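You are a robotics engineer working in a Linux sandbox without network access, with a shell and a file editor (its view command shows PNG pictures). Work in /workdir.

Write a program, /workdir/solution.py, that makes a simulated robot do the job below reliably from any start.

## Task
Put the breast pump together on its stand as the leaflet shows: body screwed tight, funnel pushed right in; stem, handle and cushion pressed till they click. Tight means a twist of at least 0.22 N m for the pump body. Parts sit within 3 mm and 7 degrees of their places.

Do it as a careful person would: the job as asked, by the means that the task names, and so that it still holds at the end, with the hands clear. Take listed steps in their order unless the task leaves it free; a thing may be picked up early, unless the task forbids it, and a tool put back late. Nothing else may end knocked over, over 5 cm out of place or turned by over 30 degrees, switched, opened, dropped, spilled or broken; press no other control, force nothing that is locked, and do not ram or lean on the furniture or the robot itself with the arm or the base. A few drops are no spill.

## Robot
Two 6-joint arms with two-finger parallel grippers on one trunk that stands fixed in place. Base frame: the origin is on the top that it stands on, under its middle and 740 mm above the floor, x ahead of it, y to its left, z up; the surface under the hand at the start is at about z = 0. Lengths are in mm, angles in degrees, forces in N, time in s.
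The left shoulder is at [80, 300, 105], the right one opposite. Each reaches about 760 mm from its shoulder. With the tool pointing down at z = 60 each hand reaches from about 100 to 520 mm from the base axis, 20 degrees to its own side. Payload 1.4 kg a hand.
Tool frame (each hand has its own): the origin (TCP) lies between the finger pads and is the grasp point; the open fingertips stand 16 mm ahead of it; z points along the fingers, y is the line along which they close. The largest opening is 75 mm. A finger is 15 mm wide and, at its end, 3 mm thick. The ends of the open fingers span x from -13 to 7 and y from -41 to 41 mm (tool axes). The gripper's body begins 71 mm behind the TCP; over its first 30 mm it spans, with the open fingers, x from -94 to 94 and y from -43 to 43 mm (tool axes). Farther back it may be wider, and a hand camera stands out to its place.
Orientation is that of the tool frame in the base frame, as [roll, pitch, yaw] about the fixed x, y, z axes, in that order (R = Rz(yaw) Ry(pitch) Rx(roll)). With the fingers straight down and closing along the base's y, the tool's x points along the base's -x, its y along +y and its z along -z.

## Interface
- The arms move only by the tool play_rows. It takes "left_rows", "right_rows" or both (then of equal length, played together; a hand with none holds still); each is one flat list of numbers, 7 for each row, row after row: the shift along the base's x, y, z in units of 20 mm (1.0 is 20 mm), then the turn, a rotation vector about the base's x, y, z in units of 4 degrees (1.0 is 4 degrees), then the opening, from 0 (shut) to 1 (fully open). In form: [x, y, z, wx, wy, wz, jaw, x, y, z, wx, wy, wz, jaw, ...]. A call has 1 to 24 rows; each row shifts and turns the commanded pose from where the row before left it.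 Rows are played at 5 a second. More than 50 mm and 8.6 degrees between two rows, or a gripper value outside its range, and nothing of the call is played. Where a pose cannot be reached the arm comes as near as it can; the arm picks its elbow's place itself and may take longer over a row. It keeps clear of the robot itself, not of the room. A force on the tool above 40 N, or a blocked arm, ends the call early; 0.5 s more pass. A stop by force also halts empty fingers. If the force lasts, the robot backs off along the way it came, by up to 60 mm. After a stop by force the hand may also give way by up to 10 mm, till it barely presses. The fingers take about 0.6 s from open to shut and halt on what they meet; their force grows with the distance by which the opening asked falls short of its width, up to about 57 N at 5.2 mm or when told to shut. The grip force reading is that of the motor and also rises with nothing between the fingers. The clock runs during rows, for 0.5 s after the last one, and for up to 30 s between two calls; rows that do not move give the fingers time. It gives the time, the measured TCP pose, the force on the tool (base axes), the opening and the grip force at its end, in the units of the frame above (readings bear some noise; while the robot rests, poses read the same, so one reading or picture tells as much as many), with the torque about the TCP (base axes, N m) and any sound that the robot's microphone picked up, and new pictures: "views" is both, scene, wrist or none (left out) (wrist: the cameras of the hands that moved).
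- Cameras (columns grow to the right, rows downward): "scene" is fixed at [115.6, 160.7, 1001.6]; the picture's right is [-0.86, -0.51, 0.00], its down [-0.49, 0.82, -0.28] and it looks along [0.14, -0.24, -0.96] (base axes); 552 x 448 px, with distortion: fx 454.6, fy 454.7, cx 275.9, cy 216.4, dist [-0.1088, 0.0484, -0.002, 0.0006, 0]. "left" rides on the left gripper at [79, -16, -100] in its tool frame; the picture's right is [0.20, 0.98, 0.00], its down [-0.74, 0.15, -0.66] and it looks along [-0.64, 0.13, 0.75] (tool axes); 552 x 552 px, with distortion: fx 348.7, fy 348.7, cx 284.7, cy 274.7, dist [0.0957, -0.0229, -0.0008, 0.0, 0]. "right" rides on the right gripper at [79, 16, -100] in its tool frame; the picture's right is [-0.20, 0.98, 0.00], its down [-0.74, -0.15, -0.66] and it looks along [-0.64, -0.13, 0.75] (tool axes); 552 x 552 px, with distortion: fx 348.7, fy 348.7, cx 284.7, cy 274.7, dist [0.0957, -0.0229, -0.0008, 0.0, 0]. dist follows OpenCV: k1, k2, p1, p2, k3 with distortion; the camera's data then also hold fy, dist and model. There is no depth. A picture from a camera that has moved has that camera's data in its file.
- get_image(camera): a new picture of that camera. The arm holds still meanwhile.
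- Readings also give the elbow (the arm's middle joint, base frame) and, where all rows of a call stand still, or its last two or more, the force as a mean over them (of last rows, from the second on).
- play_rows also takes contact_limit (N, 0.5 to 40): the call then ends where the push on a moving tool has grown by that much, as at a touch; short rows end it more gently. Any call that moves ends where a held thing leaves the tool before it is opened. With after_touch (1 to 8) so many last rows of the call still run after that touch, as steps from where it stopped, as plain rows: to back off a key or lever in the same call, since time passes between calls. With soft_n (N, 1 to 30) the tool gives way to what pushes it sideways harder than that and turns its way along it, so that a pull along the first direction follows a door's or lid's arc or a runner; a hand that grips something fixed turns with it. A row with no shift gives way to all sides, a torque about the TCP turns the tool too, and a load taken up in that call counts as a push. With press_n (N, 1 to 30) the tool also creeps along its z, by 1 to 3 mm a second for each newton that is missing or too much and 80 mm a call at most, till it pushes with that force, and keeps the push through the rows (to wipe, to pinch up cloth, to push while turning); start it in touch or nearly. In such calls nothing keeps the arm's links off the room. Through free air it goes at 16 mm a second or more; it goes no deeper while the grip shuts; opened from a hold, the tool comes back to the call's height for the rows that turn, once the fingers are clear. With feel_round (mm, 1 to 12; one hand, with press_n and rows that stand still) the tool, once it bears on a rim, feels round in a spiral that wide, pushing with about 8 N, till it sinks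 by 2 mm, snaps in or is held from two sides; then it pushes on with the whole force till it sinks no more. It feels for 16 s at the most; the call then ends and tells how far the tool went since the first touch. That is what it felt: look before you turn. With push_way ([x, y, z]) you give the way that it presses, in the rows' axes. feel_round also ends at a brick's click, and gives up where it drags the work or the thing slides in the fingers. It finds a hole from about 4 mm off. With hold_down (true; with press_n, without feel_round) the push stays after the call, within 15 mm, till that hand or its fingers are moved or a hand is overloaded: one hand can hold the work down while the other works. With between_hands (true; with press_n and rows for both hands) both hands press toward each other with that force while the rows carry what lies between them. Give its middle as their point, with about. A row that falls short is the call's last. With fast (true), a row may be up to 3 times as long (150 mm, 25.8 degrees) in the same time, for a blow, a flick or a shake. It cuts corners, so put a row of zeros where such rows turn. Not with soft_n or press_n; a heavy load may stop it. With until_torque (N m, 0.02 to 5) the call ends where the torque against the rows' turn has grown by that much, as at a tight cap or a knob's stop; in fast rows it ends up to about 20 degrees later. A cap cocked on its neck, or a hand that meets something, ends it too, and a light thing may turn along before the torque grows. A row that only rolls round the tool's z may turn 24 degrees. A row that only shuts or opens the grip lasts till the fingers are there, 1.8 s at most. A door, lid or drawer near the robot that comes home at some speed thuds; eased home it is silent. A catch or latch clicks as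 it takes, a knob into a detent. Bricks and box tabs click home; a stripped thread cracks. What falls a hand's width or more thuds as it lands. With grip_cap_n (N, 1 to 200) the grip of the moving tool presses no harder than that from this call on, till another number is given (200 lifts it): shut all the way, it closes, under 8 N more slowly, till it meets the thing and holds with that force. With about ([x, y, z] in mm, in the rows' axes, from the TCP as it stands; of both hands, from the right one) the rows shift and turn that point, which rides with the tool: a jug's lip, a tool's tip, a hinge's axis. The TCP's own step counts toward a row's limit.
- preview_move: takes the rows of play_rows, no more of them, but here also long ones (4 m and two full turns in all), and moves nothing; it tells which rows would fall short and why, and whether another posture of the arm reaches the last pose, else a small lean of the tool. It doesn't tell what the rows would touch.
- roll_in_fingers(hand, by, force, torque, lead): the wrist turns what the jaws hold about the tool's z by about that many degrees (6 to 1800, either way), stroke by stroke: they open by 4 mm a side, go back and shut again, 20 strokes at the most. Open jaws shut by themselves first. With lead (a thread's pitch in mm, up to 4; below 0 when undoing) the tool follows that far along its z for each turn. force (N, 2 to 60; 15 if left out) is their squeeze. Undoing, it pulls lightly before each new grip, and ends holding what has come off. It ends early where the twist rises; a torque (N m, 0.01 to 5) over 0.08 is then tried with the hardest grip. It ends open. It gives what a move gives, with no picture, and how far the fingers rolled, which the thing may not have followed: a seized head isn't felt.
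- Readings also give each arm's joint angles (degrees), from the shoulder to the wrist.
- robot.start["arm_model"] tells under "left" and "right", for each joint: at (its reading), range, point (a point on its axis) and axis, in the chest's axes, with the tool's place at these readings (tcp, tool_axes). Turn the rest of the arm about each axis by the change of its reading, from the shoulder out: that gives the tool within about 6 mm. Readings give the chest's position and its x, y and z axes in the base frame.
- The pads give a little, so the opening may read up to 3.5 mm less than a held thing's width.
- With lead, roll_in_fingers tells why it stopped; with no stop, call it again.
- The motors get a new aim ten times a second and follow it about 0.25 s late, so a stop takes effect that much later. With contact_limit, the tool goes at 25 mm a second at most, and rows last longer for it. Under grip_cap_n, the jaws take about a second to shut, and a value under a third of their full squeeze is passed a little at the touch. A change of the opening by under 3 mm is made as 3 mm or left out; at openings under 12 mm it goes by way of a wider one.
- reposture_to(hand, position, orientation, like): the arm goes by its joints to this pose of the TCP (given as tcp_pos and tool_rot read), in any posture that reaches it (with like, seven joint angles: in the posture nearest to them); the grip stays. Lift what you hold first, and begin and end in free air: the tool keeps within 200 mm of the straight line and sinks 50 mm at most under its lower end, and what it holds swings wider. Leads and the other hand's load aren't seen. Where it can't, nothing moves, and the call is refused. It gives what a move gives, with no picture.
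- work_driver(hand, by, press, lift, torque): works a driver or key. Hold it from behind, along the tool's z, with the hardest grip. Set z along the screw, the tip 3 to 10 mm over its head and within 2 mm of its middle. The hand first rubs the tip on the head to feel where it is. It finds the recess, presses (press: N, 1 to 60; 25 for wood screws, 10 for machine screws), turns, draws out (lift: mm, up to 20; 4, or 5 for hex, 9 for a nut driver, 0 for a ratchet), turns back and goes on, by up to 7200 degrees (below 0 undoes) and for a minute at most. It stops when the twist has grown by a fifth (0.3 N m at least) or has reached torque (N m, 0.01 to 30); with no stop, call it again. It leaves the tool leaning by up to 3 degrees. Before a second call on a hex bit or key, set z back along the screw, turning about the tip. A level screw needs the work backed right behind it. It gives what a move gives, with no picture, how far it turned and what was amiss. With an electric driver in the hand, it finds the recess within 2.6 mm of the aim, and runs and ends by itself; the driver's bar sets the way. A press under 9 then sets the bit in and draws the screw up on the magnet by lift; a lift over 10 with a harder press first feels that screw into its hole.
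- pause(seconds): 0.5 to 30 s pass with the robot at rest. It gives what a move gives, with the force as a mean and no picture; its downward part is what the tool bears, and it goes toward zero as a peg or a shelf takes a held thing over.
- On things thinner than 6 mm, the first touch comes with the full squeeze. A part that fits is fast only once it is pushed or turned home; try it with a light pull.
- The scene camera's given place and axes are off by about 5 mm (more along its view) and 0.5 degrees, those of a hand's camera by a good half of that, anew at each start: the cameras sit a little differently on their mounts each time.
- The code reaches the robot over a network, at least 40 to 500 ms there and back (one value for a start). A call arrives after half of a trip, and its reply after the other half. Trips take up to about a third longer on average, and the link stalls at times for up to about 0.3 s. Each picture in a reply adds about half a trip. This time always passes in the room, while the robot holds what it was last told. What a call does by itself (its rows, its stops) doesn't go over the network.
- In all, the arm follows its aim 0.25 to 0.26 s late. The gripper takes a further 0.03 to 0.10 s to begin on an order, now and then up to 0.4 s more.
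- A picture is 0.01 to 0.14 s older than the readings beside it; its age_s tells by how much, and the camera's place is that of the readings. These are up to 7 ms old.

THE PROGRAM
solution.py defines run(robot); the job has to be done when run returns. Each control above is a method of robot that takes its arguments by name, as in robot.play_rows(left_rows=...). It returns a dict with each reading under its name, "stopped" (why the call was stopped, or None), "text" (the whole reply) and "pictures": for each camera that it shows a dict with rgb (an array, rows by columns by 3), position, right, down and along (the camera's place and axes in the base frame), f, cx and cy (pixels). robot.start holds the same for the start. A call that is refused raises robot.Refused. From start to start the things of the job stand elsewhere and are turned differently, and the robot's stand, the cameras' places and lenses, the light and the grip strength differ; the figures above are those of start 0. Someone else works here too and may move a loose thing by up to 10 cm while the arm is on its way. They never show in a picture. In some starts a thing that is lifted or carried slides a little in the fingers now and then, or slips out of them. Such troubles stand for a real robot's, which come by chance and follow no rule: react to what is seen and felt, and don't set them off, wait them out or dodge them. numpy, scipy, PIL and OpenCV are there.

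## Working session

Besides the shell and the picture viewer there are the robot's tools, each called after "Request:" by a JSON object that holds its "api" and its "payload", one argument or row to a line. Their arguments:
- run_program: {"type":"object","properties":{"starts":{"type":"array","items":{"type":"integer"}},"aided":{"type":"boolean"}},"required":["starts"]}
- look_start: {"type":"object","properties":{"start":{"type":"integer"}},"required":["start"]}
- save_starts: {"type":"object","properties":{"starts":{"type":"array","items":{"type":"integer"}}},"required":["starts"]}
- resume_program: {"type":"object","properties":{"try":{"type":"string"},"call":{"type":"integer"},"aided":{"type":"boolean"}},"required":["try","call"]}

Start 0 reads:
time: 0.0
left_tcp_pos: [398.8, 298.1, 125.3]
left_tool_rot: [-179.9, 0.2, -179.9]
left_ft_force: [-0.1, 0.0, -0.7]
left_wrist_torque: [0.0, 0.01, -0.01]
left_finger_gap: 75.1
left_finger_force: 0.0
left_joint angles: [0.3, 24.8, 0.0, 74.2, 80.8, 89.9, 0.4]
left_elbow: [191.0, 299.0, 345.1]
right_tcp_pos: [398.8, -297.8, 130.8]
right_tool_rot: [179.8, 0.2, 179.9]
right_ft_force: [-0.2, 0.2, 0.3]
right_wrist_torque: [0.03, -0.01, -0.02]
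right_finger_gap: 75.1
right_finger_force: 0.0
right_joint angles: [0.3, 24.9, 0.0, 72.9, 82.0, 89.8, 0.3]
right_elbow: [191.2, -298.9, 345.3]
chest position: [-0.1, 0.0, 105.1]
chest axes: [[1.0, 0.0, 0.0], [0.0, 1.0, 0.0], [0.0, 0.0, 1.0]]
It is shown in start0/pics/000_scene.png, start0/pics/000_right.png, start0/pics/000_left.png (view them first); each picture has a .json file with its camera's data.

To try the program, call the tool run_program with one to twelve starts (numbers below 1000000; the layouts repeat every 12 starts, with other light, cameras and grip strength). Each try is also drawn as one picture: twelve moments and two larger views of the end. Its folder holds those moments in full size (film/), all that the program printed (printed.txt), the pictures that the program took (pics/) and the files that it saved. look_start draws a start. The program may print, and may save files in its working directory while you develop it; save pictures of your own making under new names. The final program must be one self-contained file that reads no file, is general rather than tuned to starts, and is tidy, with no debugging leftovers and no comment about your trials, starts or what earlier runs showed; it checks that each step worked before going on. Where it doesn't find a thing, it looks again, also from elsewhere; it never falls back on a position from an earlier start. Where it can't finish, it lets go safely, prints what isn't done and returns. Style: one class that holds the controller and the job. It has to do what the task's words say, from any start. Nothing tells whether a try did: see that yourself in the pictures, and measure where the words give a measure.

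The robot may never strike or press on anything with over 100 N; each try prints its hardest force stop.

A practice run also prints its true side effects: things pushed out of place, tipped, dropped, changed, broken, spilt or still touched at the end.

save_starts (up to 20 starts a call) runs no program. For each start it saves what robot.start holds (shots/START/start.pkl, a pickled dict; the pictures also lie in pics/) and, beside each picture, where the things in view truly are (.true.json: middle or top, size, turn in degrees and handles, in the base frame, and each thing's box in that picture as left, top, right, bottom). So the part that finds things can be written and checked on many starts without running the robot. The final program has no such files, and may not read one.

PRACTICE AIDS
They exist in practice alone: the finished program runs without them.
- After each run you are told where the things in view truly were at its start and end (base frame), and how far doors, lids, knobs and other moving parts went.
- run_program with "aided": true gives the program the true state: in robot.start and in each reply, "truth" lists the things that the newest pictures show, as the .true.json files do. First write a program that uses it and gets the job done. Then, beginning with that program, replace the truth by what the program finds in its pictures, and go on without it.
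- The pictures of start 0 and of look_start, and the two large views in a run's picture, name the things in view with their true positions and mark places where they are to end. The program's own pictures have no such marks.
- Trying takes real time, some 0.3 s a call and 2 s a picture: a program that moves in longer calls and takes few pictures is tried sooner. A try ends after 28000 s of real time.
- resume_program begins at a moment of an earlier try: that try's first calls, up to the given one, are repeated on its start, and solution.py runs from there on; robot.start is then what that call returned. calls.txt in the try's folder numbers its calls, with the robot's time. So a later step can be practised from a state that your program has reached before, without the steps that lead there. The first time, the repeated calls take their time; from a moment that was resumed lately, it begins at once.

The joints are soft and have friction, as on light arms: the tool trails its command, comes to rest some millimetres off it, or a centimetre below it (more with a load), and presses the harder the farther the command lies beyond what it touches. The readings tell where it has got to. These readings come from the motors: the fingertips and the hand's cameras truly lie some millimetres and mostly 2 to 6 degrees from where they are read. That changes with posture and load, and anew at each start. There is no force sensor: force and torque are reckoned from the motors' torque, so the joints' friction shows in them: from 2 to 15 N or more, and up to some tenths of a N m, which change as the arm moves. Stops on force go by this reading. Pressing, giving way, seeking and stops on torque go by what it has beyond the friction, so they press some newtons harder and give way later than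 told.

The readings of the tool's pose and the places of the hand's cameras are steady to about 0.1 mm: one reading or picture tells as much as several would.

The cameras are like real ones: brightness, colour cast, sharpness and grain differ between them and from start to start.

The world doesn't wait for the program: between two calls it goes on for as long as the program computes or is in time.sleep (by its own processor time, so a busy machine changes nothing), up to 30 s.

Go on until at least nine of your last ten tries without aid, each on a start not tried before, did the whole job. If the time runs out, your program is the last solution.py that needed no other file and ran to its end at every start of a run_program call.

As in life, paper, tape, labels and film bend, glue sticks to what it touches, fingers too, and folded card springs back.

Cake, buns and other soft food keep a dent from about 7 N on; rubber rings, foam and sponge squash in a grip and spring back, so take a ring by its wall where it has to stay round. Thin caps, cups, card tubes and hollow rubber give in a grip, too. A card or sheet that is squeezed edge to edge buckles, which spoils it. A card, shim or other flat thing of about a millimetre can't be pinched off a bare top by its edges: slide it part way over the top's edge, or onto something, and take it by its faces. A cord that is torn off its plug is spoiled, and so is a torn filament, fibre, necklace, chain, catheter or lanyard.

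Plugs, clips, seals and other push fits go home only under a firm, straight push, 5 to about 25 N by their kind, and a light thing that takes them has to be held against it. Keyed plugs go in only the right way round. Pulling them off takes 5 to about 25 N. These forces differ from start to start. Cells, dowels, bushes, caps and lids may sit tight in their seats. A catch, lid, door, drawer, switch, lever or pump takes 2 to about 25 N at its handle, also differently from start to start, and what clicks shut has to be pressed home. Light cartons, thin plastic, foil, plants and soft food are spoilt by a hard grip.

```bash
cd /workdir; ls -laR . | head -50; cat start0/pics/*.json; nproc; free -g; python3 -c "import cv2, scipy, numpy; print(cv2.__version__, scipy.__version__, numpy.__version__)"
```

```text
.:
total 16
drwxr-xr-x  4 agent agent 4096 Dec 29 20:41 .
drwxr-xr-x 22 root  root  4096 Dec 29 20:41 ..
drwxr-xr-x  2 agent agent 4096 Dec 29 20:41 pics
drwxr-xr-x  3 agent agent 4096 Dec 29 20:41 start0

./pics:
total 8
drwxr-xr-x 2 agent agent 4096 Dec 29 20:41 .
drwxr-xr-x 4 agent agent 4096 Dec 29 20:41 ..

./start0:
total 12
drwxr-xr-x 3 agent agent 4096 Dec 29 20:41 .
drwxr-xr-x 4 agent agent 4096 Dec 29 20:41 ..
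drwxr-xr-x 2 agent agent 4096 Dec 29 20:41 pics

./start0/pics:
total 1308
drwxr-xr-x 2 agent agent   4096 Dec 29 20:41 .
drwxr-xr-x 3 agent agent   4096 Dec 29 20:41 ..
-rw-r--r-- 1 agent agent    271 Jan  1  1970 000_left.json
-rw-r--r-- 1 agent agent 446313 Jan  1  1970 000_left.png
-rw-r--r-- 1 agent agent    273 Jan  1  1970 000_right.json
-rw-r--r-- 1 agent agent 455588 Jan  1  1970 000_right.png
-rw-r--r-- 1 agent agent    275 Jan  1  1970 000_scene.json
-rw-r--r-- 1 agent agent 412733 Jan  1  1970 000_scene.png
{"position": [320.2, 281.4, 224.6], "right": [-0.2053, 0.9787, -0.0007], "down": [0.7368, 0.155, 0.6581], "along": [0.6442, 0.1346, -0.7529], "f": 348.7, "cx": 284.7, "cy": 274.7, "fy": 348.7, "dist": [0.0957, -0.0229, -0.0008, 0.0, 0], "model": "radial", "age_s": 0.043}{"position": [319.7, -281.2, 230.0], "right": [0.2035, 0.9791, 0.0046], "down": [0.7365, -0.1561, 0.6582], "along": [0.6451, -0.1306, -0.7528], "f": 348.7, "cx": 284.7, "cy": 274.7, "fy": 348.7, "dist": [0.0957, -0.0229, -0.0008, 0.0, 0], "model": "radial", "age_s": 0.049}{"position": [115.6, 160.7, 1001.6], "right": [-0.8588, -0.5124, 0.0], "down": [-0.4915, 0.8237, -0.2826], "along": [0.1448, -0.2427, -0.9592], "f": 454.6, "cx": 275.9, "cy": 216.4, "fy": 454.7, "dist": [-0.1088, 0.0484, -0.002, 0.0006, 0], "model": "radial", "age_s": 0.106}2
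               total        used        free      shared  buff/cache   available
Mem:               3           0           3           0           0           3
Swap:              0           0           0
4.12.0 1.16.1 2.3.5
```

View /workdir/start0/pics/000_scene.png

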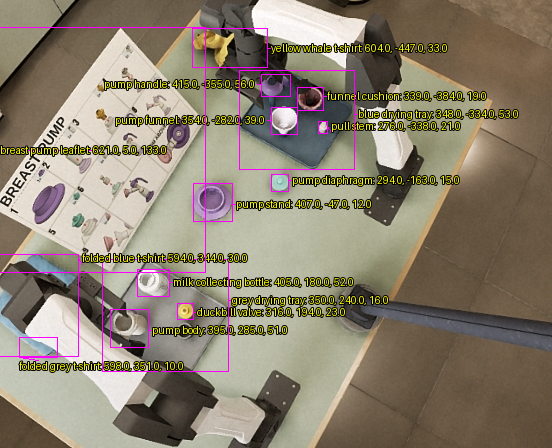

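View /workdir/start0/pics/000_right.png

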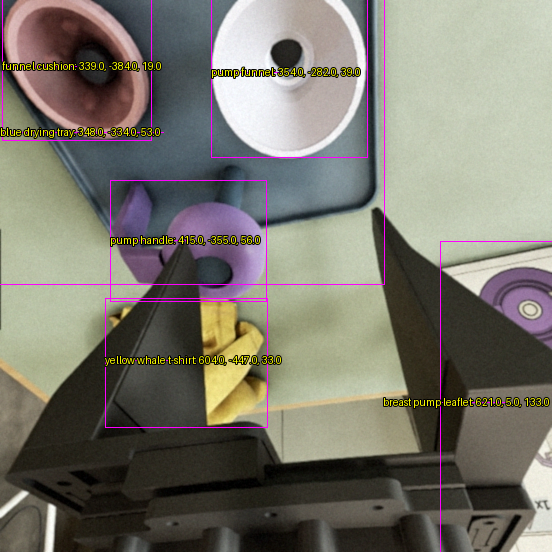

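View /workdir/start0/pics/000_left.png

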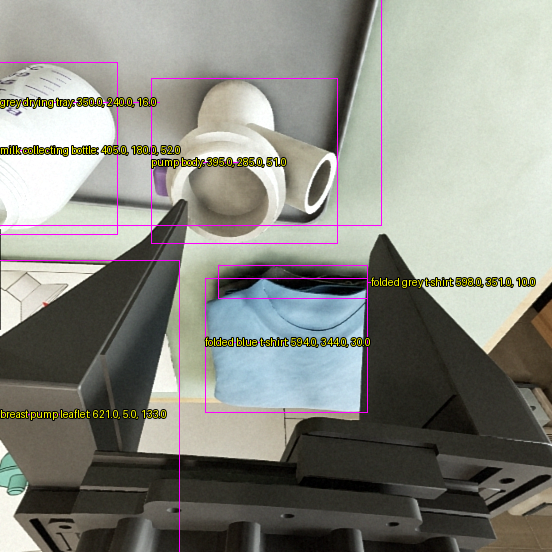

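Request:
{"api": "save_starts", "payload": {
  "starts": [0,1,2,3,4,5,6,7,8,9,10,11]
}}

```text
shots/0: start.pkl, pics/000_scene.true.json, pics/000_right.true.json, pics/000_left.true.json
shots/1: start.pkl, pics/000_scene.true.json, pics/000_right.true.json, pics/000_left.true.json
shots/2: start.pkl, pics/000_scene.true.json, pics/000_right.true.json, pics/000_left.true.json
shots/3: start.pkl, pics/000_scene.true.json, pics/000_right.true.json, pics/000_left.true.json
shots/4: start.pkl, pics/000_scene.true.json, pics/000_right.true.json, pics/000_left.true.json
shots/5: start.pkl, pics/000_scene.true.json, pics/000_right.true.json, pics/000_left.true.json
shots/6: start.pkl, pics/000_scene.true.json, pics/000_right.true.json, pics/000_left.true.json
shots/7: start.pkl, pics/000_scene.true.json, pics/000_right.true.json, pics/000_left.true.json
shots/8: start.pkl, pics/000_scene.true.json, pics/000_right.true.json, pics/000_left.true.json
shots/9: start.pkl, pics/000_scene.true.json, pics/000_right.true.json, pics/000_left.true.json
shots/10: start.pkl, pics/000_scene.true.json, pics/000_right.true.json, pics/000_left.true.json
shots/11: start.pkl, pics/000_scene.true.json, pics/000_right.true.json, pics/000_left.true.json
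```

```bash
cd /workdir; ls shots/0 shots/0/pics; cat shots/0/pics/000_scene.true.json; python3 -c "
import pickle
d=pickle.load(open('shots/0/start.pkl','rb'))
for k,v in d.items():
    if k=='pictures':
        for c,p in v.items(): print(c,{a:(b if a!='rgb' else b.shape) for a,b in p.items()})
    else: print(k,repr(v))
"; pip list 2>/dev/null
```

```text
shots/0:
pics
start.pkl

shots/0/pics:
000_left.json
000_left.png
000_left.true.json
000_right.json
000_right.png
000_right.true.json
000_scene.json
000_scene.png
000_scene.true.json
{"time_s": 0.0, "things": [{"name": "pump stand", "centre": [407.0, -47.0, 12.0], "size": [92.0, 92.0, 24.0], "yaw": -99.0, "tilt": 0, "foot_top_z": [0.0, 24.0], "box": [193, 183, 232, 221]}, {"name": "milk collecting bottle", "centre": [405.0, 180.0, 52.0], "size": [50.0, 50.0, 96.0], "yaw": -90.0, "tilt": 0, "foot_top_z": [4.0, 100.0], "box": [137, 269, 169, 296]}, {"name": "duckbill valve", "centre": [316.0, 194.0, 23.0], "size": [33.0, 33.0, 37.0], "yaw": -164.0, "tilt": 0, "foot_top_z": [4.0, 41.0], "box": [177, 303, 193, 319]}, {"name": "pump diaphragm", "centre": [294.0, -163.0, 15.0], "size": [41.0, 41.0, 30.0], "yaw": -10.0, "tilt": 0, "foot_top_z": [0.0, 30.0], "box": [271, 174, 288, 191]}, {"name": "pump funnel", "centre": [354.0, -282.0, 39.0], "size": [61.0, 59.0, 70.0], "yaw": -91.0, "tilt": 0, "foot_top_z": [4.0, 74.0], "box": [271, 107, 297, 134]}, {"name": "pump body", "centre": [395.0, 285.0, 51.0], "size": [81.0, 50.0, 94.0], "yaw": -90.0, "tilt": 0, "foot_top_z": [4.0, 98.0], "box": [110, 309, 148, 347]}, {"name": "pull stem", "centre": [276.0, -338.0, 21.0], "size": [19.0, 19.0, 33.0], "yaw": -91.0, "tilt": 0, "foot_top_z": [4.0, 37.0], "box": [318, 121, 327, 133]}, {"name": "pump handle", "centre": [415.0, -355.0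, 56.0], "size": [94.0, 49.0, 104.0], "yaw": -91.0, "tilt": 0, "foot_top_z": [4.0, 108.0], "box": [261, 74, 290, 96]}, {"name": "funnel cushion", "centre": [339.0, -384.0, 19.0], "size": [59.0, 59.0, 29.0], "yaw": -91.0, "tilt": 0, "foot_top_z": [4.0, 33.0], "box": [297, 87, 323, 110]}, {"name": "blue drying tray", "centre": [348.0, -334.0, 53.0], "size": [200.0, 220.0, 106.0], "yaw": -91.0, "tilt": 0, "foot_top_z": [0.0, 106.0], "box": [239, 70, 354, 169]}, {"name": "grey drying tray", "centre": [350.0, 240.0, 16.0], "size": [200.0, 220.0, 31.0], "yaw": -90.0, "tilt": 0, "foot_top_z": [0.0, 31.0], "box": [102, 259, 228, 371]}, {"name": "folded blue t-shirt", "centre": [594.0, 344.0, 30.0], "size": [180.0, 199.0, 20.0], "yaw": 91.0, "tilt": 0, "foot_top_z": [20.0, 41.0], "box": [-10, 254, 78, 356]}, {"name": "folded grey t-shirt", "centre": [598.0, 351.0, 10.0], "size": [180.0, 199.0, 20.0], "yaw": 89.0, "tilt": 0, "foot_top_z": [-2.0, 22.0], "box": [19, 337, 57, 357]}, {"name": "yellow whale t-shirt", "centre": [604.0, -447.0, 33.0], "corners": [[526.0, -492.0, 2.0], [691.0, -519.0, 15.0], [686.0, -379.0, 8.0], [534.0, -370.0, 6.0]], "top_z": 103.0, "own_corners": [[692.0, -412.0, 13.0], [610.0, -407.0, 2.0], [527.0, -379.0, 4.0], [639.0, -539.0, 1.0]], "lies_open": 0.21, "neck": [523.0, -485.0, 6.0], "box": [192, 28, 267, 67]}, {"name": "breast pump leaflet", "centre": [621.0, 5.0, 133.0], "size": [420.0, 193.0, 265.0], "yaw": -87.0, "tilt": 0, "foot_top_z": [0.0, 265.0], "box": [-9, 27, 205, 272]}]}stopped None
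text 'time: 0.0\nleft_tcp_pos: [398.8, 298.1, 125.3]\nleft_tool_rot: [-179.9, 0.2, -179.9]\nleft_ft_force: [-0.1, 0.0, -0.7]\nleft_wrist_torque: [0.0, 0.01, -0.01]\nleft_finger_gap: 75.1\nleft_finger_force: 0.0\nleft_joint angles: [0.3, 24.8, 0.0, 74.2, 80.8, 89.9, 0.4]\nleft_elbow: [191.0, 299.0, 345.1]\nright_tcp_pos: [398.8, -297.8, 130.8]\nright_tool_rot: [179.8, 0.2, 179.9]\nright_ft_force: [-0.2, 0.2, 0.3]\nright_wrist_torque: [0.03, -0.01, -0.02]\nright_finger_gap: 75.1\nright_finger_force: 0.0\nright_joint angles: [0.3, 24.9, 0.0, 72.9, 82.0, 89.8, 0.3]\nright_elbow: [191.2, -298.9, 345.3]\nchest position: [-0.1, 0.0, 105.1]\nchest axes: [[1.0, 0.0, 0.0], [0.0, 1.0, 0.0], [0.0, 0.0, 1.0]]'
time 0.0
left_tcp_pos [398.8, 298.1, 125.3]
left_tool_rot [-179.9, 0.2, -179.9]
left_ft_force [-0.1, 0.0, -0.7]
left_wrist_torque [0.0, 0.01, -0.01]
left_finger_gap 75.1
left_finger_force 0.0
left_joint angles [0.3, 24.8, 0.0, 74.2, 80.8, 89.9, 0.4]
left_elbow [191.0, 299.0, 345.1]
right_tcp_pos [398.8, -297.8, 130.8]
right_tool_rot [179.8, 0.2, 179.9]
right_ft_force [-0.2, 0.2, 0.3]
right_wrist_torque [0.03, -0.01, -0.02]
right_finger_gap 75.1
right_finger_force 0.0
right_joint angles [0.3, 24.9, 0.0, 72.9, 82.0, 89.8, 0.3]
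right_elbow [191.2, -298.9, 345.3]
chest position [-0.1, 0.0, 105.1]
chest axes [[1.0, 0.0, 0.0], [0.0, 1.0, 0.0], [0.0, 0.0, 1.0]]
scene {'position': array([ 115.6,  160.7, 1001.6]), 'right': array([-0.8588, -0.5124,  0.    ]), 'down': array([-0.4915,  0.8237, -0.2826]), 'along': array([ 0.1448, -0.2427, -0.9592]), 'f': 454.6, 'cx': 275.9, 'cy': 216.4, 'fy': 454.7, 'dist': array([-0.1088,  0.0484, -0.002 ,  0.0006,  0.    ]), 'model': 'radial', 'age_s': 0.106, 'rgb': (448, 552, 3)}
right {'position': array([ 319.7, -281.2,  230. ]), 'right': array([0.2035, 0.9791, 0.0046]), 'down': array([ 0.7365, -0.1561,  0.6582]), 'along': array([ 0.6451, -0.1306, -0.7528]), 'f': 348.7, 'cx': 284.7, 'cy': 274.7, 'fy': 348.7, 'dist': array([ 0.0957, -0.0229, -0.0008,  0.    ,  0.    ]), 'model': 'radial', 'age_s': 0.049, 'rgb': (552, 552, 3)}
left {'position': array([320.2, 281.4, 224.6]), 'right': array([-2.053e-01,  9.787e-01, -7.000e-04]), 'down': array([0.7368, 0.155 , 0.6581]), 'along': array([ 0.6442,  0.1346, -0.7529]), 'f': 348.7, 'cx': 284.7, 'cy': 274.7, 'fy': 348.7, 'dist': array([ 0.0957, -0.0229, -0.0008,  0.    ,  0.    ]), 'model': 'radial', 'age_s': 0.043, 'rgb': (552, 552, 3)}
arm_model {'left': {'at': [0.27, 24.8, 0.01, 74.22, 80.82, 89.92, 0.37], 'range': [[-148.0, 173.0], [-88.0, 118.0], [0.0, 0.0], [2.0, 175.0], [-88.0, 88.0], [2.0, 178.0], [-118.0, 118.0]], 'point': [[60.0, 300.0, -40.9], [80.0, 299.9, 0.0], [80.0, 299.9, 0.0], [190.7, 299.4, 239.7], [442.1, 298.2, 260.5], [481.8, 298.0, 186.6], [442.4, 298.2, 151.2]], 'axis': [[0.0, 0.0, -1.0], [0.0047, 1.0, 0.0], [0.0, 0.0, 0.0], [0.0047, 1.0, 0.0], [0.0047, 1.0, 0.0], [1.0, -0.0047, 0.0027], [-0.0027, 0.0013, 1.0]], 'slides': [False, False, False, False, False, False, False], 'tcp': [398.8, 297.9, 20.1], 'tool_axes':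 [[-1.0, -0.0018, -0.0027], [-0.0018, 1.0, -0.0013], [0.0027, -0.0013, -1.0]]}, 'right': {'at': [0.27, 24.86, 0.0, 72.87, 82.03, 89.83, 0.33], 'range': [[-148.0, 173.0], [-88.0, 118.0], [0.0, 0.0], [2.0, 175.0], [-88.0, 88.0], [2.0, 178.0], [-118.0, 118.0]], 'point': [[60.0, -300.0, -40.9], [80.0, -299.9, 0.0], [80.0, -299.9, 0.0], [191.0, -299.4, 239.6], [441.8, -298.2, 266.1], [481.6, -298.0, 192.2], [442.3, -298.1, 156.8]], 'axis': [[0.0, 0.0, 1.0], [-0.0047, 1.0, 0.0], [0.0, 0.0, 0.0], [-0.0047, 1.0, 0.0], [-0.0047, 1.0, 0.0], [-1.0, -0.0047, -0.0041], [0.0041, 0.0029, -1.0]], 'slides': [False, False, False, False, False, False, False], 'tcp': [398.8, -297.7, 25.6], 'tool_axes': [[-1.0, 0.001, -0.0041], [0.001, 1.0, 0.0029], [0.0041, 0.0029, -1.0]]}}
```

```bash
cd /workdir; python3 -c "
import json
for s in range(12):
    print('---',s)
    for t in json.load(open(f'shots/{s}/pics/000_scene.true.json'))['things']:
        print('  ',t['name'].ljust(26),t.get('centre'),t.get('size'),t.get('yaw'),t.get('tilt'),t.get('foot_top_z'), [k for k in t if k not in ('name','centre','size','yaw','tilt','foot_top_z','box')])
    print('  ',open(f'shots/{s}/pics/000_scene.json').read())
"
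python3 -c "
from PIL import Image
W=Image.new('RGB',(552*3,448*2))
for k in range(2):
  for i in range(6):
    W.paste(Image.open(f'shots/{k*6+i}/pics/000_scene.png'),((i%3)*552,(i//3)*448))
  W.save(f'pics/scenes{k}.png')
Image.open('shots/0/pics/000_scene.png').crop((0,20,230,280)).resize((230*4,260*4),Image.LANCZOS).save('pics/leaf0.png')
"
```

```text
--- 0
   pump stand                 [407.0, -47.0, 12.0] [92.0, 92.0, 24.0] -99.0 0 [0.0, 24.0] []
   milk collecting bottle     [405.0, 180.0, 52.0] [50.0, 50.0, 96.0] -90.0 0 [4.0, 100.0] []
   duckbill valve             [316.0, 194.0, 23.0] [33.0, 33.0, 37.0] -164.0 0 [4.0, 41.0] []
   pump diaphragm             [294.0, -163.0, 15.0] [41.0, 41.0, 30.0] -10.0 0 [0.0, 30.0] []
   pump funnel                [354.0, -282.0, 39.0] [61.0, 59.0, 70.0] -91.0 0 [4.0, 74.0] []
   pump body                  [395.0, 285.0, 51.0] [81.0, 50.0, 94.0] -90.0 0 [4.0, 98.0] []
   pull stem                  [276.0, -338.0, 21.0] [19.0, 19.0, 33.0] -91.0 0 [4.0, 37.0] []
   pump handle                [415.0, -355.0, 56.0] [94.0, 49.0, 104.0] -91.0 0 [4.0, 108.0] []
   funnel cushion             [339.0, -384.0, 19.0] [59.0, 59.0, 29.0] -91.0 0 [4.0, 33.0] []
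   blue drying tray           [348.0, -334.0, 53.0] [200.0, 220.0, 106.0] -91.0 0 [0.0, 106.0] []
   grey drying tray           [350.0, 240.0, 16.0] [200.0, 220.0, 31.0] -90.0 0 [0.0, 31.0] []
   folded blue t-shirt        [594.0, 344.0, 30.0] [180.0, 199.0, 20.0] 91.0 0 [20.0, 41.0] []
   folded grey t-shirt        [598.0, 351.0, 10.0] [180.0, 199.0, 20.0] 89.0 0 [-2.0, 22.0] []
   yellow whale t-shirt       [604.0, -447.0, 33.0] None None None None ['corners', 'top_z', 'own_corners', 'lies_open', 'neck']
   breast pump leaflet        [621.0, 5.0, 133.0] [420.0, 193.0, 265.0] -87.0 0 [0.0, 265.0] []
   {"position": [115.6, 160.7, 1001.6], "right": [-0.8588, -0.5124, 0.0], "down": [-0.4915, 0.8237, -0.2826], "along": [0.1448, -0.2427, -0.9592], "f": 454.6, "cx": 275.9, "cy": 216.4, "fy": 454.7, "dist": [-0.1088, 0.0484, -0.002, 0.0006, 0], "model": "radial", "age_s": 0.106}
--- 1
   pump stand                 [341.0, -38.0, 12.0] [92.0, 92.0, 24.0] 69.0 0 [0.0, 24.0] []
   milk collecting bottle     [404.0, 177.0, 52.0] [50.0, 50.0, 96.0] -92.0 0 [4.0, 100.0] []
   duckbill valve             [335.0, 228.0, 23.0] [33.0, 33.0, 37.0] 166.0 0 [4.0, 41.0] []
   pump diaphragm             [244.0, -186.0, 15.0] [41.0, 41.0, 30.0] 170.0 0 [0.0, 30.0] []
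   pump funnel                [356.0, -290.0, 39.0] [61.0, 59.0, 70.0] -91.0 0 [4.0, 74.0] []
   pump body                  [397.0, 283.0, 51.0] [81.0, 50.0, 94.0] -92.0 0 [4.0, 98.0] []
   pull stem                  [278.0, -345.0, 21.0] [19.0, 19.0, 33.0] -91.0 0 [4.0, 37.0] []
   pump handle                [417.0, -363.0, 56.0] [94.0, 49.0, 104.0] -91.0 0 [4.0, 108.0] []
   funnel cushion             [341.0, -391.0, 19.0] [59.0, 59.0, 29.0] -91.0 0 [4.0, 33.0] []
   blue drying tray           [350.0, -341.0, 53.0] [200.0, 220.0, 106.0] -91.0 0 [0.0, 106.0] []
   grey drying tray           [351.0, 238.0, 16.0] [200.0, 220.0, 31.0] -92.0 0 [0.0, 31.0] []
   folded blue t-shirt        [594.0, 344.0, 30.0] [180.0, 199.0, 20.0] 91.0 0 [20.0, 41.0] []
   folded grey t-shirt        [598.0, 351.0, 10.0] [180.0, 199.0, 20.0] 89.0 0 [-2.0, 22.0] []
   yellow whale t-shirt       [604.0, -447.0, 33.0] None None None None ['corners', 'top_z', 'own_corners', 'lies_open', 'neck']
   breast pump leaflet        [616.0, -56.0, 133.0] [420.0, 193.0, 265.0] -93.0 0 [0.0, 265.0] []
   {"position": [-42.2, 94.3, 971.2], "right": [-0.5031, -0.8642, 0.0], "down": [-0.8048, 0.4685, -0.3645], "along": [0.315, -0.1834, -0.9312], "f": 467.4, "cx": 275.9, "cy": 216.4, "fy": 467.5, "dist": [-0.1088, 0.0484, -0.002, 0.0006, 0], "model": "radial", "age_s": 0.119}
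--- 2
   pump stand                 [357.0, -36.0, 12.0] [92.0, 92.0, 24.0] 11.0 0 [0.0, 24.0] []
   milk collecting bottle     [342.0, 235.0, 52.0] [50.0, 50.0, 96.0] -93.0 0 [4.0, 100.0] []
   duckbill valve             [254.0, 161.0, 19.0] [33.0, 33.0, 37.0] 124.0 0 [0.0, 37.0] []
   pump diaphragm             [222.0, -118.0, 15.0] [41.0, 41.0, 30.0] 139.0 0 [0.0, 30.0] []
   pump funnel                [320.0, -228.0, 39.0] [61.0, 59.0, 70.0] -91.0 0 [4.0, 74.0] []
   pump body                  [337.0, 341.0, 51.0] [81.0, 50.0, 94.0] -93.0 0 [4.0, 98.0] []
   pull stem                  [242.0, -284.0, 21.0] [19.0, 19.0, 33.0] -91.0 0 [4.0, 37.0] []
   pump handle                [382.0, -301.0, 56.0] [94.0, 49.0, 104.0] -91.0 0 [4.0, 108.0] []
   funnel cushion             [306.0, -330.0, 19.0] [59.0, 59.0, 29.0] -91.0 0 [4.0, 33.0] []
   blue drying tray           [314.0, -280.0, 53.0] [200.0, 220.0, 106.0] -91.0 0 [0.0, 106.0] []
   grey drying tray           [290.0, 298.0, 16.0] [200.0, 220.0, 31.0] -93.0 0 [0.0, 31.0] []
   folded blue t-shirt        [544.0, 394.0, 30.0] [180.0, 199.0, 20.0] 91.0 0 [20.0, 41.0] []
   yellow whale t-shirt       [554.0, -397.0, 33.0] None None None None ['corners', 'top_z', 'own_corners', 'lies_open', 'neck']
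   folded grey t-shirt        [548.0, 401.0, 10.0] [180.0, 199.0, 20.0] 89.0 0 [-2.0, 22.0] []
   breast pump leaflet        [583.0, -30.0, 133.0] [420.0, 193.0, 265.0] -87.0 0 [0.0, 265.0] []
   {"position": [-32.8, -81.2, 993.8], "right": [0.2044, -0.9789, 0.0], "down": [-0.9398, -0.1962, -0.2798], "along": [0.2739, 0.0572, -0.9601], "f": 483.2, "cx": 275.9, "cy": 216.4, "fy": 483.3, "dist": [-0.1088, 0.0484, -0.002, 0.0006, 0], "model": "radial", "age_s": 0.055}
--- 3
   pump stand                 [223.0, -57.0, 12.0] [92.0, 92.0, 24.0] -46.0 0 [0.0, 24.0] []
   milk collecting bottle     [305.0, 180.0, 52.0] [50.0, 50.0, 96.0] -90.0 0 [4.0, 100.0] []
   duckbill valve             [126.0, 105.0, 19.0] [33.0, 33.0, 37.0] -170.0 0 [0.0, 37.0] []
   pump diaphragm             [234.0, -170.0, 15.0] [41.0, 41.0, 30.0] -67.0 0 [0.0, 30.0] []
   pump funnel                [255.0, -318.0, 39.0] [61.0, 59.0, 70.0] -80.0 0 [4.0, 74.0] []
   pump body                  [295.0, 285.0, 51.0] [81.0, 50.0, 94.0] -90.0 0 [4.0, 98.0] []
   pull stem                  [189.0, -387.0, 21.0] [19.0, 19.0, 33.0] -80.0 0 [4.0, 37.0] []
   pump handle                [329.0, -379.0, 56.0] [94.0, 49.0, 104.0] -80.0 0 [4.0, 108.0] []
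   funnel cushion             [259.0, -421.0, 19.0] [59.0, 59.0, 29.0] -80.0 0 [4.0, 33.0] []
   folded blue t-shirt        [494.0, 344.0, 30.0] [180.0, 199.0, 20.0] 91.0 0 [20.0, 41.0] []
   folded grey t-shirt        [498.0, 351.0, 10.0] [180.0, 199.0, 20.0] 89.0 0 [-2.0, 22.0] []
   blue drying tray           [259.0, -370.0, 53.0] [200.0, 220.0, 106.0] -80.0 0 [0.0, 106.0] []
   grey drying tray           [250.0, 240.0, 16.0] [200.0, 220.0, 31.0] -90.0 0 [0.0, 31.0] []
   yellow whale t-shirt       [504.0, -447.0, 33.0] None None None None ['corners', 'top_z', 'own_corners', 'lies_open', 'neck']
   breast pump leaflet        [527.0, -29.0, 133.0] [420.0, 193.0, 265.0] -85.0 0 [0.0, 265.0] []
   {"position": [-112.1, -388.0, 1348.4], "right": [0.5902, -0.8072, 0.0], "down": [-0.7685, -0.5619, -0.3061], "along": [0.2471, 0.1807, -0.952], "f": 553.2, "cx": 275.9, "cy": 216.4, "fy": 553.4, "dist": [-0.1088, 0.0484, -0.002, 0.0006, 0], "model": "radial", "age_s": 0.048}
--- 4
   pump stand                 [298.0, 152.0, 12.0] [92.0, 92.0, 24.0] -156.0 0 [0.0, 24.0] []
   milk collecting bottle     [344.0, 362.0, 52.0] [50.0, 50.0, 96.0] -95.0 0 [4.0, 100.0] []
   duckbill valve             [219.0, 373.0, 23.0] [33.0, 33.0, 37.0] 88.0 0 [4.0, 41.0] []
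   pump diaphragm             [160.0, 18.0, 15.0] [41.0, 41.0, 30.0] -94.0 0 [0.0, 30.0] []
   pump funnel                [317.0, -90.0, 39.0] [61.0, 59.0, 70.0] -95.0 0 [4.0, 74.0] []
   pump body                  [342.0, 468.0, 51.0] [81.0, 50.0, 94.0] -95.0 0 [4.0, 98.0] []
   pull stem                  [236.0, -141.0, 21.0] [19.0, 19.0, 33.0] -95.0 0 [4.0, 37.0] []
   pump handle                [374.0, -167.0, 56.0] [94.0, 49.0, 104.0] -95.0 0 [4.0, 108.0] []
   funnel cushion             [296.0, -191.0, 19.0] [59.0, 59.0, 29.0] -95.0 0 [4.0, 33.0] []
   yellow whale t-shirt       [554.0, -247.0, 33.0] None None None None ['corners', 'top_z', 'own_corners', 'lies_open', 'neck']
   grey drying tray           [294.0, 427.0, 16.0] [200.0, 220.0, 31.0] -95.0 0 [0.0, 31.0] []
   blue drying tray           [308.0, -142.0, 53.0] [200.0, 220.0, 106.0] -95.0 0 [0.0, 106.0] []
   breast pump leaflet        [566.0, 153.0, 133.0] [420.0, 193.0, 265.0] -95.0 0 [0.0, 265.0] []
   folded blue t-shirt        [544.0, 544.0, 30.0] [180.0, 199.0, 20.0] 91.0 0 [20.0, 41.0] []
   folded grey t-shirt        [548.0, 551.0, 10.0] [180.0, 199.0, 20.0] 89.0 0 [-2.0, 22.0] []
   {"position": [-196.9, -412.6, 773.4], "right": [0.8274, -0.5617, 0.0], "down": [-0.3928, -0.5786, -0.7148], "along": [0.4015, 0.5914, -0.6994], "f": 553.2, "cx": 275.9, "cy": 216.4, "fy": 553.4, "dist": [-0.1088, 0.0484, -0.002, 0.0006, 0], "model": "radial", "age_s": 0.079}
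--- 5
   pump stand                 [390.0, -48.0, 12.0] [92.0, 92.0, 24.0] -74.0 0 [0.0, 24.0] []
   milk collecting bottle     [405.0, 180.0, 52.0] [50.0, 50.0, 96.0] -90.0 0 [4.0, 100.0] []
   duckbill valve             [291.0, 150.0, 23.0] [33.0, 33.0, 37.0] 12.0 0 [4.0, 41.0] []
   pump diaphragm             [314.0, -174.0, 15.0] [41.0, 41.0, 30.0] -55.0 0 [0.0, 30.0] []
   pump funnel                [357.0, -300.0, 39.0] [61.0, 59.0, 70.0] -84.0 0 [4.0, 74.0] []
   pump body                  [395.0, 285.0, 51.0] [81.0, 50.0, 94.0] -90.0 0 [4.0, 98.0] []
   pull stem                  [286.0, -364.0, 21.0] [19.0, 19.0, 33.0] -84.0 0 [4.0, 37.0] []
   pump handle                [427.0, -365.0, 56.0] [94.0, 49.0, 104.0] -84.0 0 [4.0, 108.0] []
   funnel cushion             [354.0, -403.0, 19.0] [59.0, 59.0, 29.0] -84.0 0 [4.0, 33.0] []
   blue drying tray           [357.0, -352.0, 53.0] [200.0, 220.0, 106.0] -84.0 0 [0.0, 106.0] []
   grey drying tray           [350.0, 240.0, 16.0] [200.0, 220.0, 31.0] -90.0 0 [0.0, 31.0] []
   folded blue t-shirt        [594.0, 344.0, 30.0] [180.0, 199.0, 20.0] 91.0 0 [20.0, 41.0] []
   folded grey t-shirt        [598.0, 351.0, 10.0] [180.0, 199.0, 20.0] 89.0 0 [-2.0, 22.0] []
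   yellow whale t-shirt       [604.0, -447.0, 33.0] None None None None ['corners', 'top_z', 'own_corners', 'lies_open', 'neck']
   breast pump leaflet        [607.0, -82.0, 133.0] [420.0, 193.0, 265.0] -90.0 0 [0.0, 265.0] []
   {"position": [89.1, 78.6, 1027.6], "right": [-0.7163, -0.6978, 0.0], "down": [-0.6781, 0.6961, -0.2359], "along": [0.1646, -0.1689, -0.9718], "f": 456.1, "cx": 275.9, "cy": 216.4, "fy": 456.2, "dist": [-0.1088, 0.0484, -0.002, 0.0006, 0], "model": "radial", "age_s": 0.104}
--- 6
   pump stand                 [307.0, 202.0, 12.0] [92.0, 92.0, 24.0] -31.0 0 [0.0, 24.0] []
   milk collecting bottle     [305.0, 430.0, 52.0] [50.0, 50.0, 96.0] -90.0 0 [4.0, 100.0] []
   duckbill valve             [102.0, 475.0, 19.0] [33.0, 33.0, 37.0] -125.0 0 [0.0, 37.0] []
   pump diaphragm             [111.0, 12.0, 15.0] [41.0, 41.0, 30.0] -24.0 0 [0.0, 30.0] []
   pump funnel                [268.0, -32.0, 39.0] [61.0, 59.0, 70.0] -87.0 0 [4.0, 74.0] []
   pump body                  [295.0, 535.0, 51.0] [81.0, 50.0, 94.0] -90.0 0 [4.0, 98.0] []
   pull stem                  [193.0, -93.0, 21.0] [19.0, 19.0, 33.0] -87.0 0 [4.0, 37.0] []
   pump handle                [334.0, -101.0, 56.0] [94.0, 49.0, 104.0] -87.0 0 [4.0, 108.0] []
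   funnel cushion             [259.0, -135.0, 19.0] [59.0, 59.0, 29.0] -87.0 0 [4.0, 33.0] []
   breast pump leaflet        [538.0, 221.0, 133.0] [420.0, 193.0, 265.0] -91.0 0 [0.0, 265.0] []
   yellow whale t-shirt       [504.0, -197.0, 33.0] None None None None ['corners', 'top_z', 'own_corners', 'lies_open', 'neck']
   blue drying tray           [265.0, -85.0, 53.0] [200.0, 220.0, 106.0] -87.0 0 [0.0, 106.0] []
   grey drying tray           [250.0, 490.0, 16.0] [200.0, 220.0, 31.0] -90.0 0 [0.0, 31.0] []
   folded blue t-shirt        [494.0, 594.0, 30.0] [180.0, 199.0, 20.0] 91.0 0 [20.0, 41.0] []
   folded grey t-shirt        [498.0, 601.0, 10.0] [180.0, 199.0, 20.0] 89.0 0 [-2.0, 22.0] []
   {"position": [-134.5, 304.2, 1080.5], "right": [-0.3638, -0.9315, 0.0], "down": [-0.8962, 0.35, -0.2727], "along": [0.254, -0.0992, -0.9621], "f": 426.4, "cx": 275.9, "cy": 216.4, "fy": 426.5, "dist": [-0.1088, 0.0484, -0.002, 0.0006, 0], "model": "radial", "age_s": 0.03}
--- 7
   pump stand                 [265.0, 183.0, 12.0] [92.0, 92.0, 24.0] 89.0 0 [0.0, 24.0] []
   milk collecting bottle     [305.0, 380.0, 52.0] [50.0, 50.0, 96.0] -90.0 0 [4.0, 100.0] []
   duckbill valve             [240.0, 286.0, 19.0] [33.0, 33.0, 37.0] 160.0 0 [0.0, 37.0] []
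   pump diaphragm             [149.0, 33.0, 15.0] [41.0, 41.0, 30.0] 55.0 0 [0.0, 30.0] []
   pump funnel                [260.0, -105.0, 39.0] [61.0, 59.0, 70.0] -91.0 0 [4.0, 74.0] []
   pump body                  [295.0, 485.0, 51.0] [81.0, 50.0, 94.0] -90.0 0 [4.0, 98.0] []
   pull stem                  [181.0, -160.0, 21.0] [19.0, 19.0, 33.0] -91.0 0 [4.0, 37.0] []
   pump handle                [321.0, -178.0, 56.0] [94.0, 49.0, 104.0] -91.0 0 [4.0, 108.0] []
   funnel cushion             [244.0, -207.0, 19.0] [59.0, 59.0, 29.0] -91.0 0 [4.0, 33.0] []
   breast pump leaflet        [523.0, 211.0, 133.0] [420.0, 193.0, 265.0] -92.0 0 [0.0, 265.0] []
   yellow whale t-shirt       [504.0, -247.0, 33.0] None None None None ['corners', 'top_z', 'own_corners', 'lies_open', 'neck']
   blue drying tray           [253.0, -157.0, 53.0] [200.0, 220.0, 106.0] -91.0 0 [0.0, 106.0] []
   grey drying tray           [250.0, 440.0, 16.0] [200.0, 220.0, 31.0] -90.0 0 [0.0, 31.0] []
   folded blue t-shirt        [494.0, 544.0, 30.0] [180.0, 199.0, 20.0] 91.0 0 [20.0, 41.0] []
   folded grey t-shirt        [498.0, 551.0, 10.0] [180.0, 199.0, 20.0] 89.0 0 [-2.0, 22.0] []
   {"position": [-234.7, -459.6, 765.7], "right": [0.8093, -0.5873, 0.0], "down": [-0.3955, -0.5449, -0.7394], "along": [0.4343, 0.5984, -0.6733], "f": 553.2, "cx": 275.9, "cy": 216.4, "fy": 553.4, "dist": [-0.1088, 0.0484, -0.002, 0.0006, 0], "model": "radial", "age_s": 0.08}
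--- 8
   pump stand                 [305.0, -36.0, 12.0] [92.0, 92.0, 24.0] 102.0 0 [0.0, 24.0] []
   milk collecting bottle     [394.0, 177.0, 52.0] [50.0, 50.0, 96.0] -95.0 0 [4.0, 100.0] []
   duckbill valve             [255.0, 197.0, 23.0] [33.0, 33.0, 37.0] -141.0 0 [4.0, 41.0] []
   pump diaphragm             [316.0, -190.0, 15.0] [41.0, 41.0, 30.0] 88.0 0 [0.0, 30.0] []
   pump funnel                [381.0, -298.0, 39.0] [61.0, 59.0, 70.0] -101.0 0 [4.0, 74.0] []
   pump body                  [394.0, 283.0, 51.0] [81.0, 50.0, 94.0] -95.0 0 [4.0, 98.0] []
   pull stem                  [294.0, -339.0, 21.0] [19.0, 19.0, 33.0] -101.0 0 [4.0, 37.0] []
   pump handle                [429.0, -381.0, 56.0] [94.0, 49.0, 104.0] -101.0 0 [4.0, 108.0] []
   funnel cushion             [348.0, -395.0, 19.0] [59.0, 59.0, 29.0] -101.0 0 [4.0, 33.0] []
   blue drying tray           [366.0, -348.0, 53.0] [200.0, 220.0, 106.0] -101.0 0 [0.0, 106.0] []
   grey drying tray           [345.0, 242.0, 16.0] [200.0, 220.0, 31.0] -95.0 0 [0.0, 31.0] []
   folded blue t-shirt        [594.0, 344.0, 30.0] [180.0, 199.0, 20.0] 91.0 0 [20.0, 41.0] []
   folded grey t-shirt        [598.0, 351.0, 10.0] [180.0, 199.0, 20.0] 89.0 0 [-2.0, 22.0] []
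   yellow whale t-shirt       [604.0, -447.0, 33.0] None None None None ['corners', 'top_z', 'own_corners', 'lies_open', 'neck']
   breast pump leaflet        [621.0, -84.0, 133.0] [420.0, 193.0, 265.0] -86.0 0 [0.0, 265.0] []
   {"position": [-178.8, 337.0, 833.8], "right": [-0.733, -0.6802, 0.0], "down": [-0.5155, 0.5556, -0.6524], "along": [0.4437, -0.4782, -0.7579], "f": 503.2, "cx": 275.9, "cy": 216.4, "fy": 503.3, "dist": [-0.1088, 0.0484, -0.002, 0.0006, 0], "model": "radial", "age_s": 0.085}
--- 9
   pump stand                 [313.0, -48.0, 12.0] [92.0, 92.0, 24.0] 99.0 0 [0.0, 24.0] []
   milk collecting bottle     [351.0, 212.0, 52.0] [50.0, 50.0, 96.0] -93.0 0 [4.0, 100.0] []
   duckbill valve             [239.0, 199.0, 23.0] [33.0, 33.0, 37.0] -120.0 0 [4.0, 41.0] []
   pump diaphragm             [162.0, -169.0, 15.0] [41.0, 41.0, 30.0] -110.0 0 [0.0, 30.0] []
   pump funnel                [313.0, -217.0, 39.0] [61.0, 59.0, 70.0] -91.0 0 [4.0, 74.0] []
   pump body                  [346.0, 318.0, 51.0] [81.0, 50.0, 94.0] -93.0 0 [4.0, 98.0] []
   pull stem                  [235.0, -273.0, 21.0] [19.0, 19.0, 33.0] -91.0 0 [4.0, 37.0] []
   pump handle                [375.0, -290.0, 56.0] [94.0, 49.0, 104.0] -91.0 0 [4.0, 108.0] []
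   funnel cushion             [299.0, -319.0, 19.0] [59.0, 59.0, 29.0] -91.0 0 [4.0, 33.0] []
   grey drying tray           [299.0, 275.0, 16.0] [200.0, 220.0, 31.0] -93.0 0 [0.0, 31.0] []
   blue drying tray           [307.0, -269.0, 53.0] [200.0, 220.0, 106.0] -91.0 0 [0.0, 106.0] []
   folded blue t-shirt        [544.0, 394.0, 30.0] [180.0, 199.0, 20.0] 91.0 0 [20.0, 41.0] []
   folded grey t-shirt        [548.0, 401.0, 10.0] [180.0, 199.0, 20.0] 89.0 0 [-2.0, 22.0] []
   yellow whale t-shirt       [554.0, -397.0, 33.0] None None None None ['corners', 'top_z', 'own_corners', 'lies_open', 'neck']
   breast pump leaflet        [579.0, -39.0, 133.0] [420.0, 193.0, 265.0] -93.0 0 [0.0, 265.0] []
   {"position": [-64.4, -47.5, 970.4], "right": [0.1743, -0.9847, 0.0], "down": [-0.9294, -0.1646, -0.3303], "along": [0.3253, 0.0576, -0.9439], "f": 495.2, "cx": 275.9, "cy": 216.4, "fy": 495.3, "dist": [-0.1088, 0.0484, -0.002, 0.0006, 0], "model": "radial", "age_s": 0.036}
--- 10
   pump stand                 [397.0, 180.0, 12.0] [92.0, 92.0, 24.0] 132.0 0 [0.0, 24.0] []
   milk collecting bottle     [394.0, 379.0, 52.0] [50.0, 50.0, 96.0] -91.0 0 [4.0, 100.0] []
   duckbill valve             [311.0, 335.0, 17.0] [33.0, 33.0, 37.0] 177.0 26 [-7.0, 41.0] []
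   pump diaphragm             [206.0, -13.0, 15.0] [41.0, 41.0, 30.0] 102.0 0 [0.0, 30.0] []
   pump funnel                [355.0, -68.0, 39.0] [61.0, 59.0, 70.0] -90.0 0 [4.0, 74.0] []
   pump body                  [386.0, 485.0, 51.0] [81.0, 50.0, 94.0] -91.0 0 [4.0, 98.0] []
   pull stem                  [278.0, -125.0, 21.0] [19.0, 19.0, 33.0] -90.0 0 [4.0, 37.0] []
   pump handle                [418.0, -140.0, 56.0] [94.0, 49.0, 104.0] -90.0 0 [4.0, 108.0] []
   funnel cushion             [342.0, -170.0, 19.0] [59.0, 59.0, 29.0] -90.0 0 [4.0, 33.0] []
   grey drying tray           [340.0, 440.0, 16.0] [200.0, 220.0, 31.0] -91.0 0 [0.0, 31.0] []
   blue drying tray           [350.0, -120.0, 53.0] [200.0, 220.0, 106.0] -90.0 0 [0.0, 106.0] []
   yellow whale t-shirt       [604.0, -247.0, 33.0] None None None None ['corners', 'top_z', 'own_corners', 'lies_open', 'neck']
   breast pump leaflet        [636.0, 131.0, 133.0] [420.0, 193.0, 265.0] -88.0 0 [0.0, 265.0] []
   folded blue t-shirt        [594.0, 544.0, 30.0] [180.0, 199.0, 20.0] 91.0 0 [20.0, 41.0] []
   folded grey t-shirt        [598.0, 551.0, 10.0] [180.0, 199.0, 20.0] 89.0 0 [-2.0, 22.0] []
   {"position": [-200.0, -411.1, 692.8], "right": [0.7576, -0.6528, 0.0], "down": [-0.395, -0.4584, -0.7961], "along": [0.5197, 0.6031, -0.6051], "f": 553.2, "cx": 275.9, "cy": 216.4, "fy": 553.4, "dist": [-0.1088, 0.0484, -0.002, 0.0006, 0], "model": "radial", "age_s": 0.041}
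--- 11
   pump stand                 [415.0, 212.0, 12.0] [92.0, 92.0, 24.0] 157.0 0 [0.0, 24.0] []
   milk collecting bottle     [405.0, 380.0, 52.0] [50.0, 50.0, 96.0] -90.0 0 [4.0, 100.0] []
   duckbill valve             [299.0, 247.0, 19.0] [33.0, 33.0, 37.0] -48.0 0 [0.0, 37.0] []
   pump diaphragm             [218.0, -12.0, 15.0] [41.0, 41.0, 30.0] -143.0 0 [0.0, 30.0] []
   pump funnel                [359.0, -121.0, 39.0] [61.0, 59.0, 70.0] -82.0 0 [4.0, 74.0] []
   pump body                  [395.0, 485.0, 51.0] [81.0, 50.0, 94.0] -90.0 0 [4.0, 98.0] []
   pull stem                  [291.0, -188.0, 21.0] [19.0, 19.0, 33.0] -82.0 0 [4.0, 37.0] []
   pump handle                [431.0, -184.0, 56.0] [94.0, 49.0, 104.0] -82.0 0 [4.0, 108.0] []
   funnel cushion             [360.0, -224.0, 19.0] [59.0, 59.0, 29.0] -82.0 0 [4.0, 33.0] []
   blue drying tray           [361.0, -173.0, 53.0] [200.0, 220.0, 106.0] -82.0 0 [0.0, 106.0] []
   grey drying tray           [350.0, 440.0, 16.0] [200.0, 220.0, 31.0] -90.0 0 [0.0, 31.0] []
   yellow whale t-shirt       [604.0, -247.0, 33.0] None None None None ['corners', 'top_z', 'own_corners', 'lies_open', 'neck']
   breast pump leaflet        [622.0, 123.0, 133.0] [420.0, 193.0, 265.0] -94.0 0 [0.0, 265.0] []
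   folded blue t-shirt        [594.0, 544.0, 30.0] [180.0, 199.0, 20.0] 91.0 0 [20.0, 41.0] []
   folded grey t-shirt        [598.0, 551.0, 10.0] [180.0, 199.0, 20.0] 89.0 0 [-2.0, 22.0] []
   {"position": [-73.7, -246.3, 897.9], "right": [0.7046, -0.7096, 0.0], "down": [-0.6051, -0.6009, -0.5223], "along": [0.3706, 0.368, -0.8528], "f": 461.5, "cx": 275.9, "cy": 216.4, "fy": 461.6, "dist": [-0.1088, 0.0484, -0.002, 0.0006, 0], "model": "radial", "age_s": 0.098}
```

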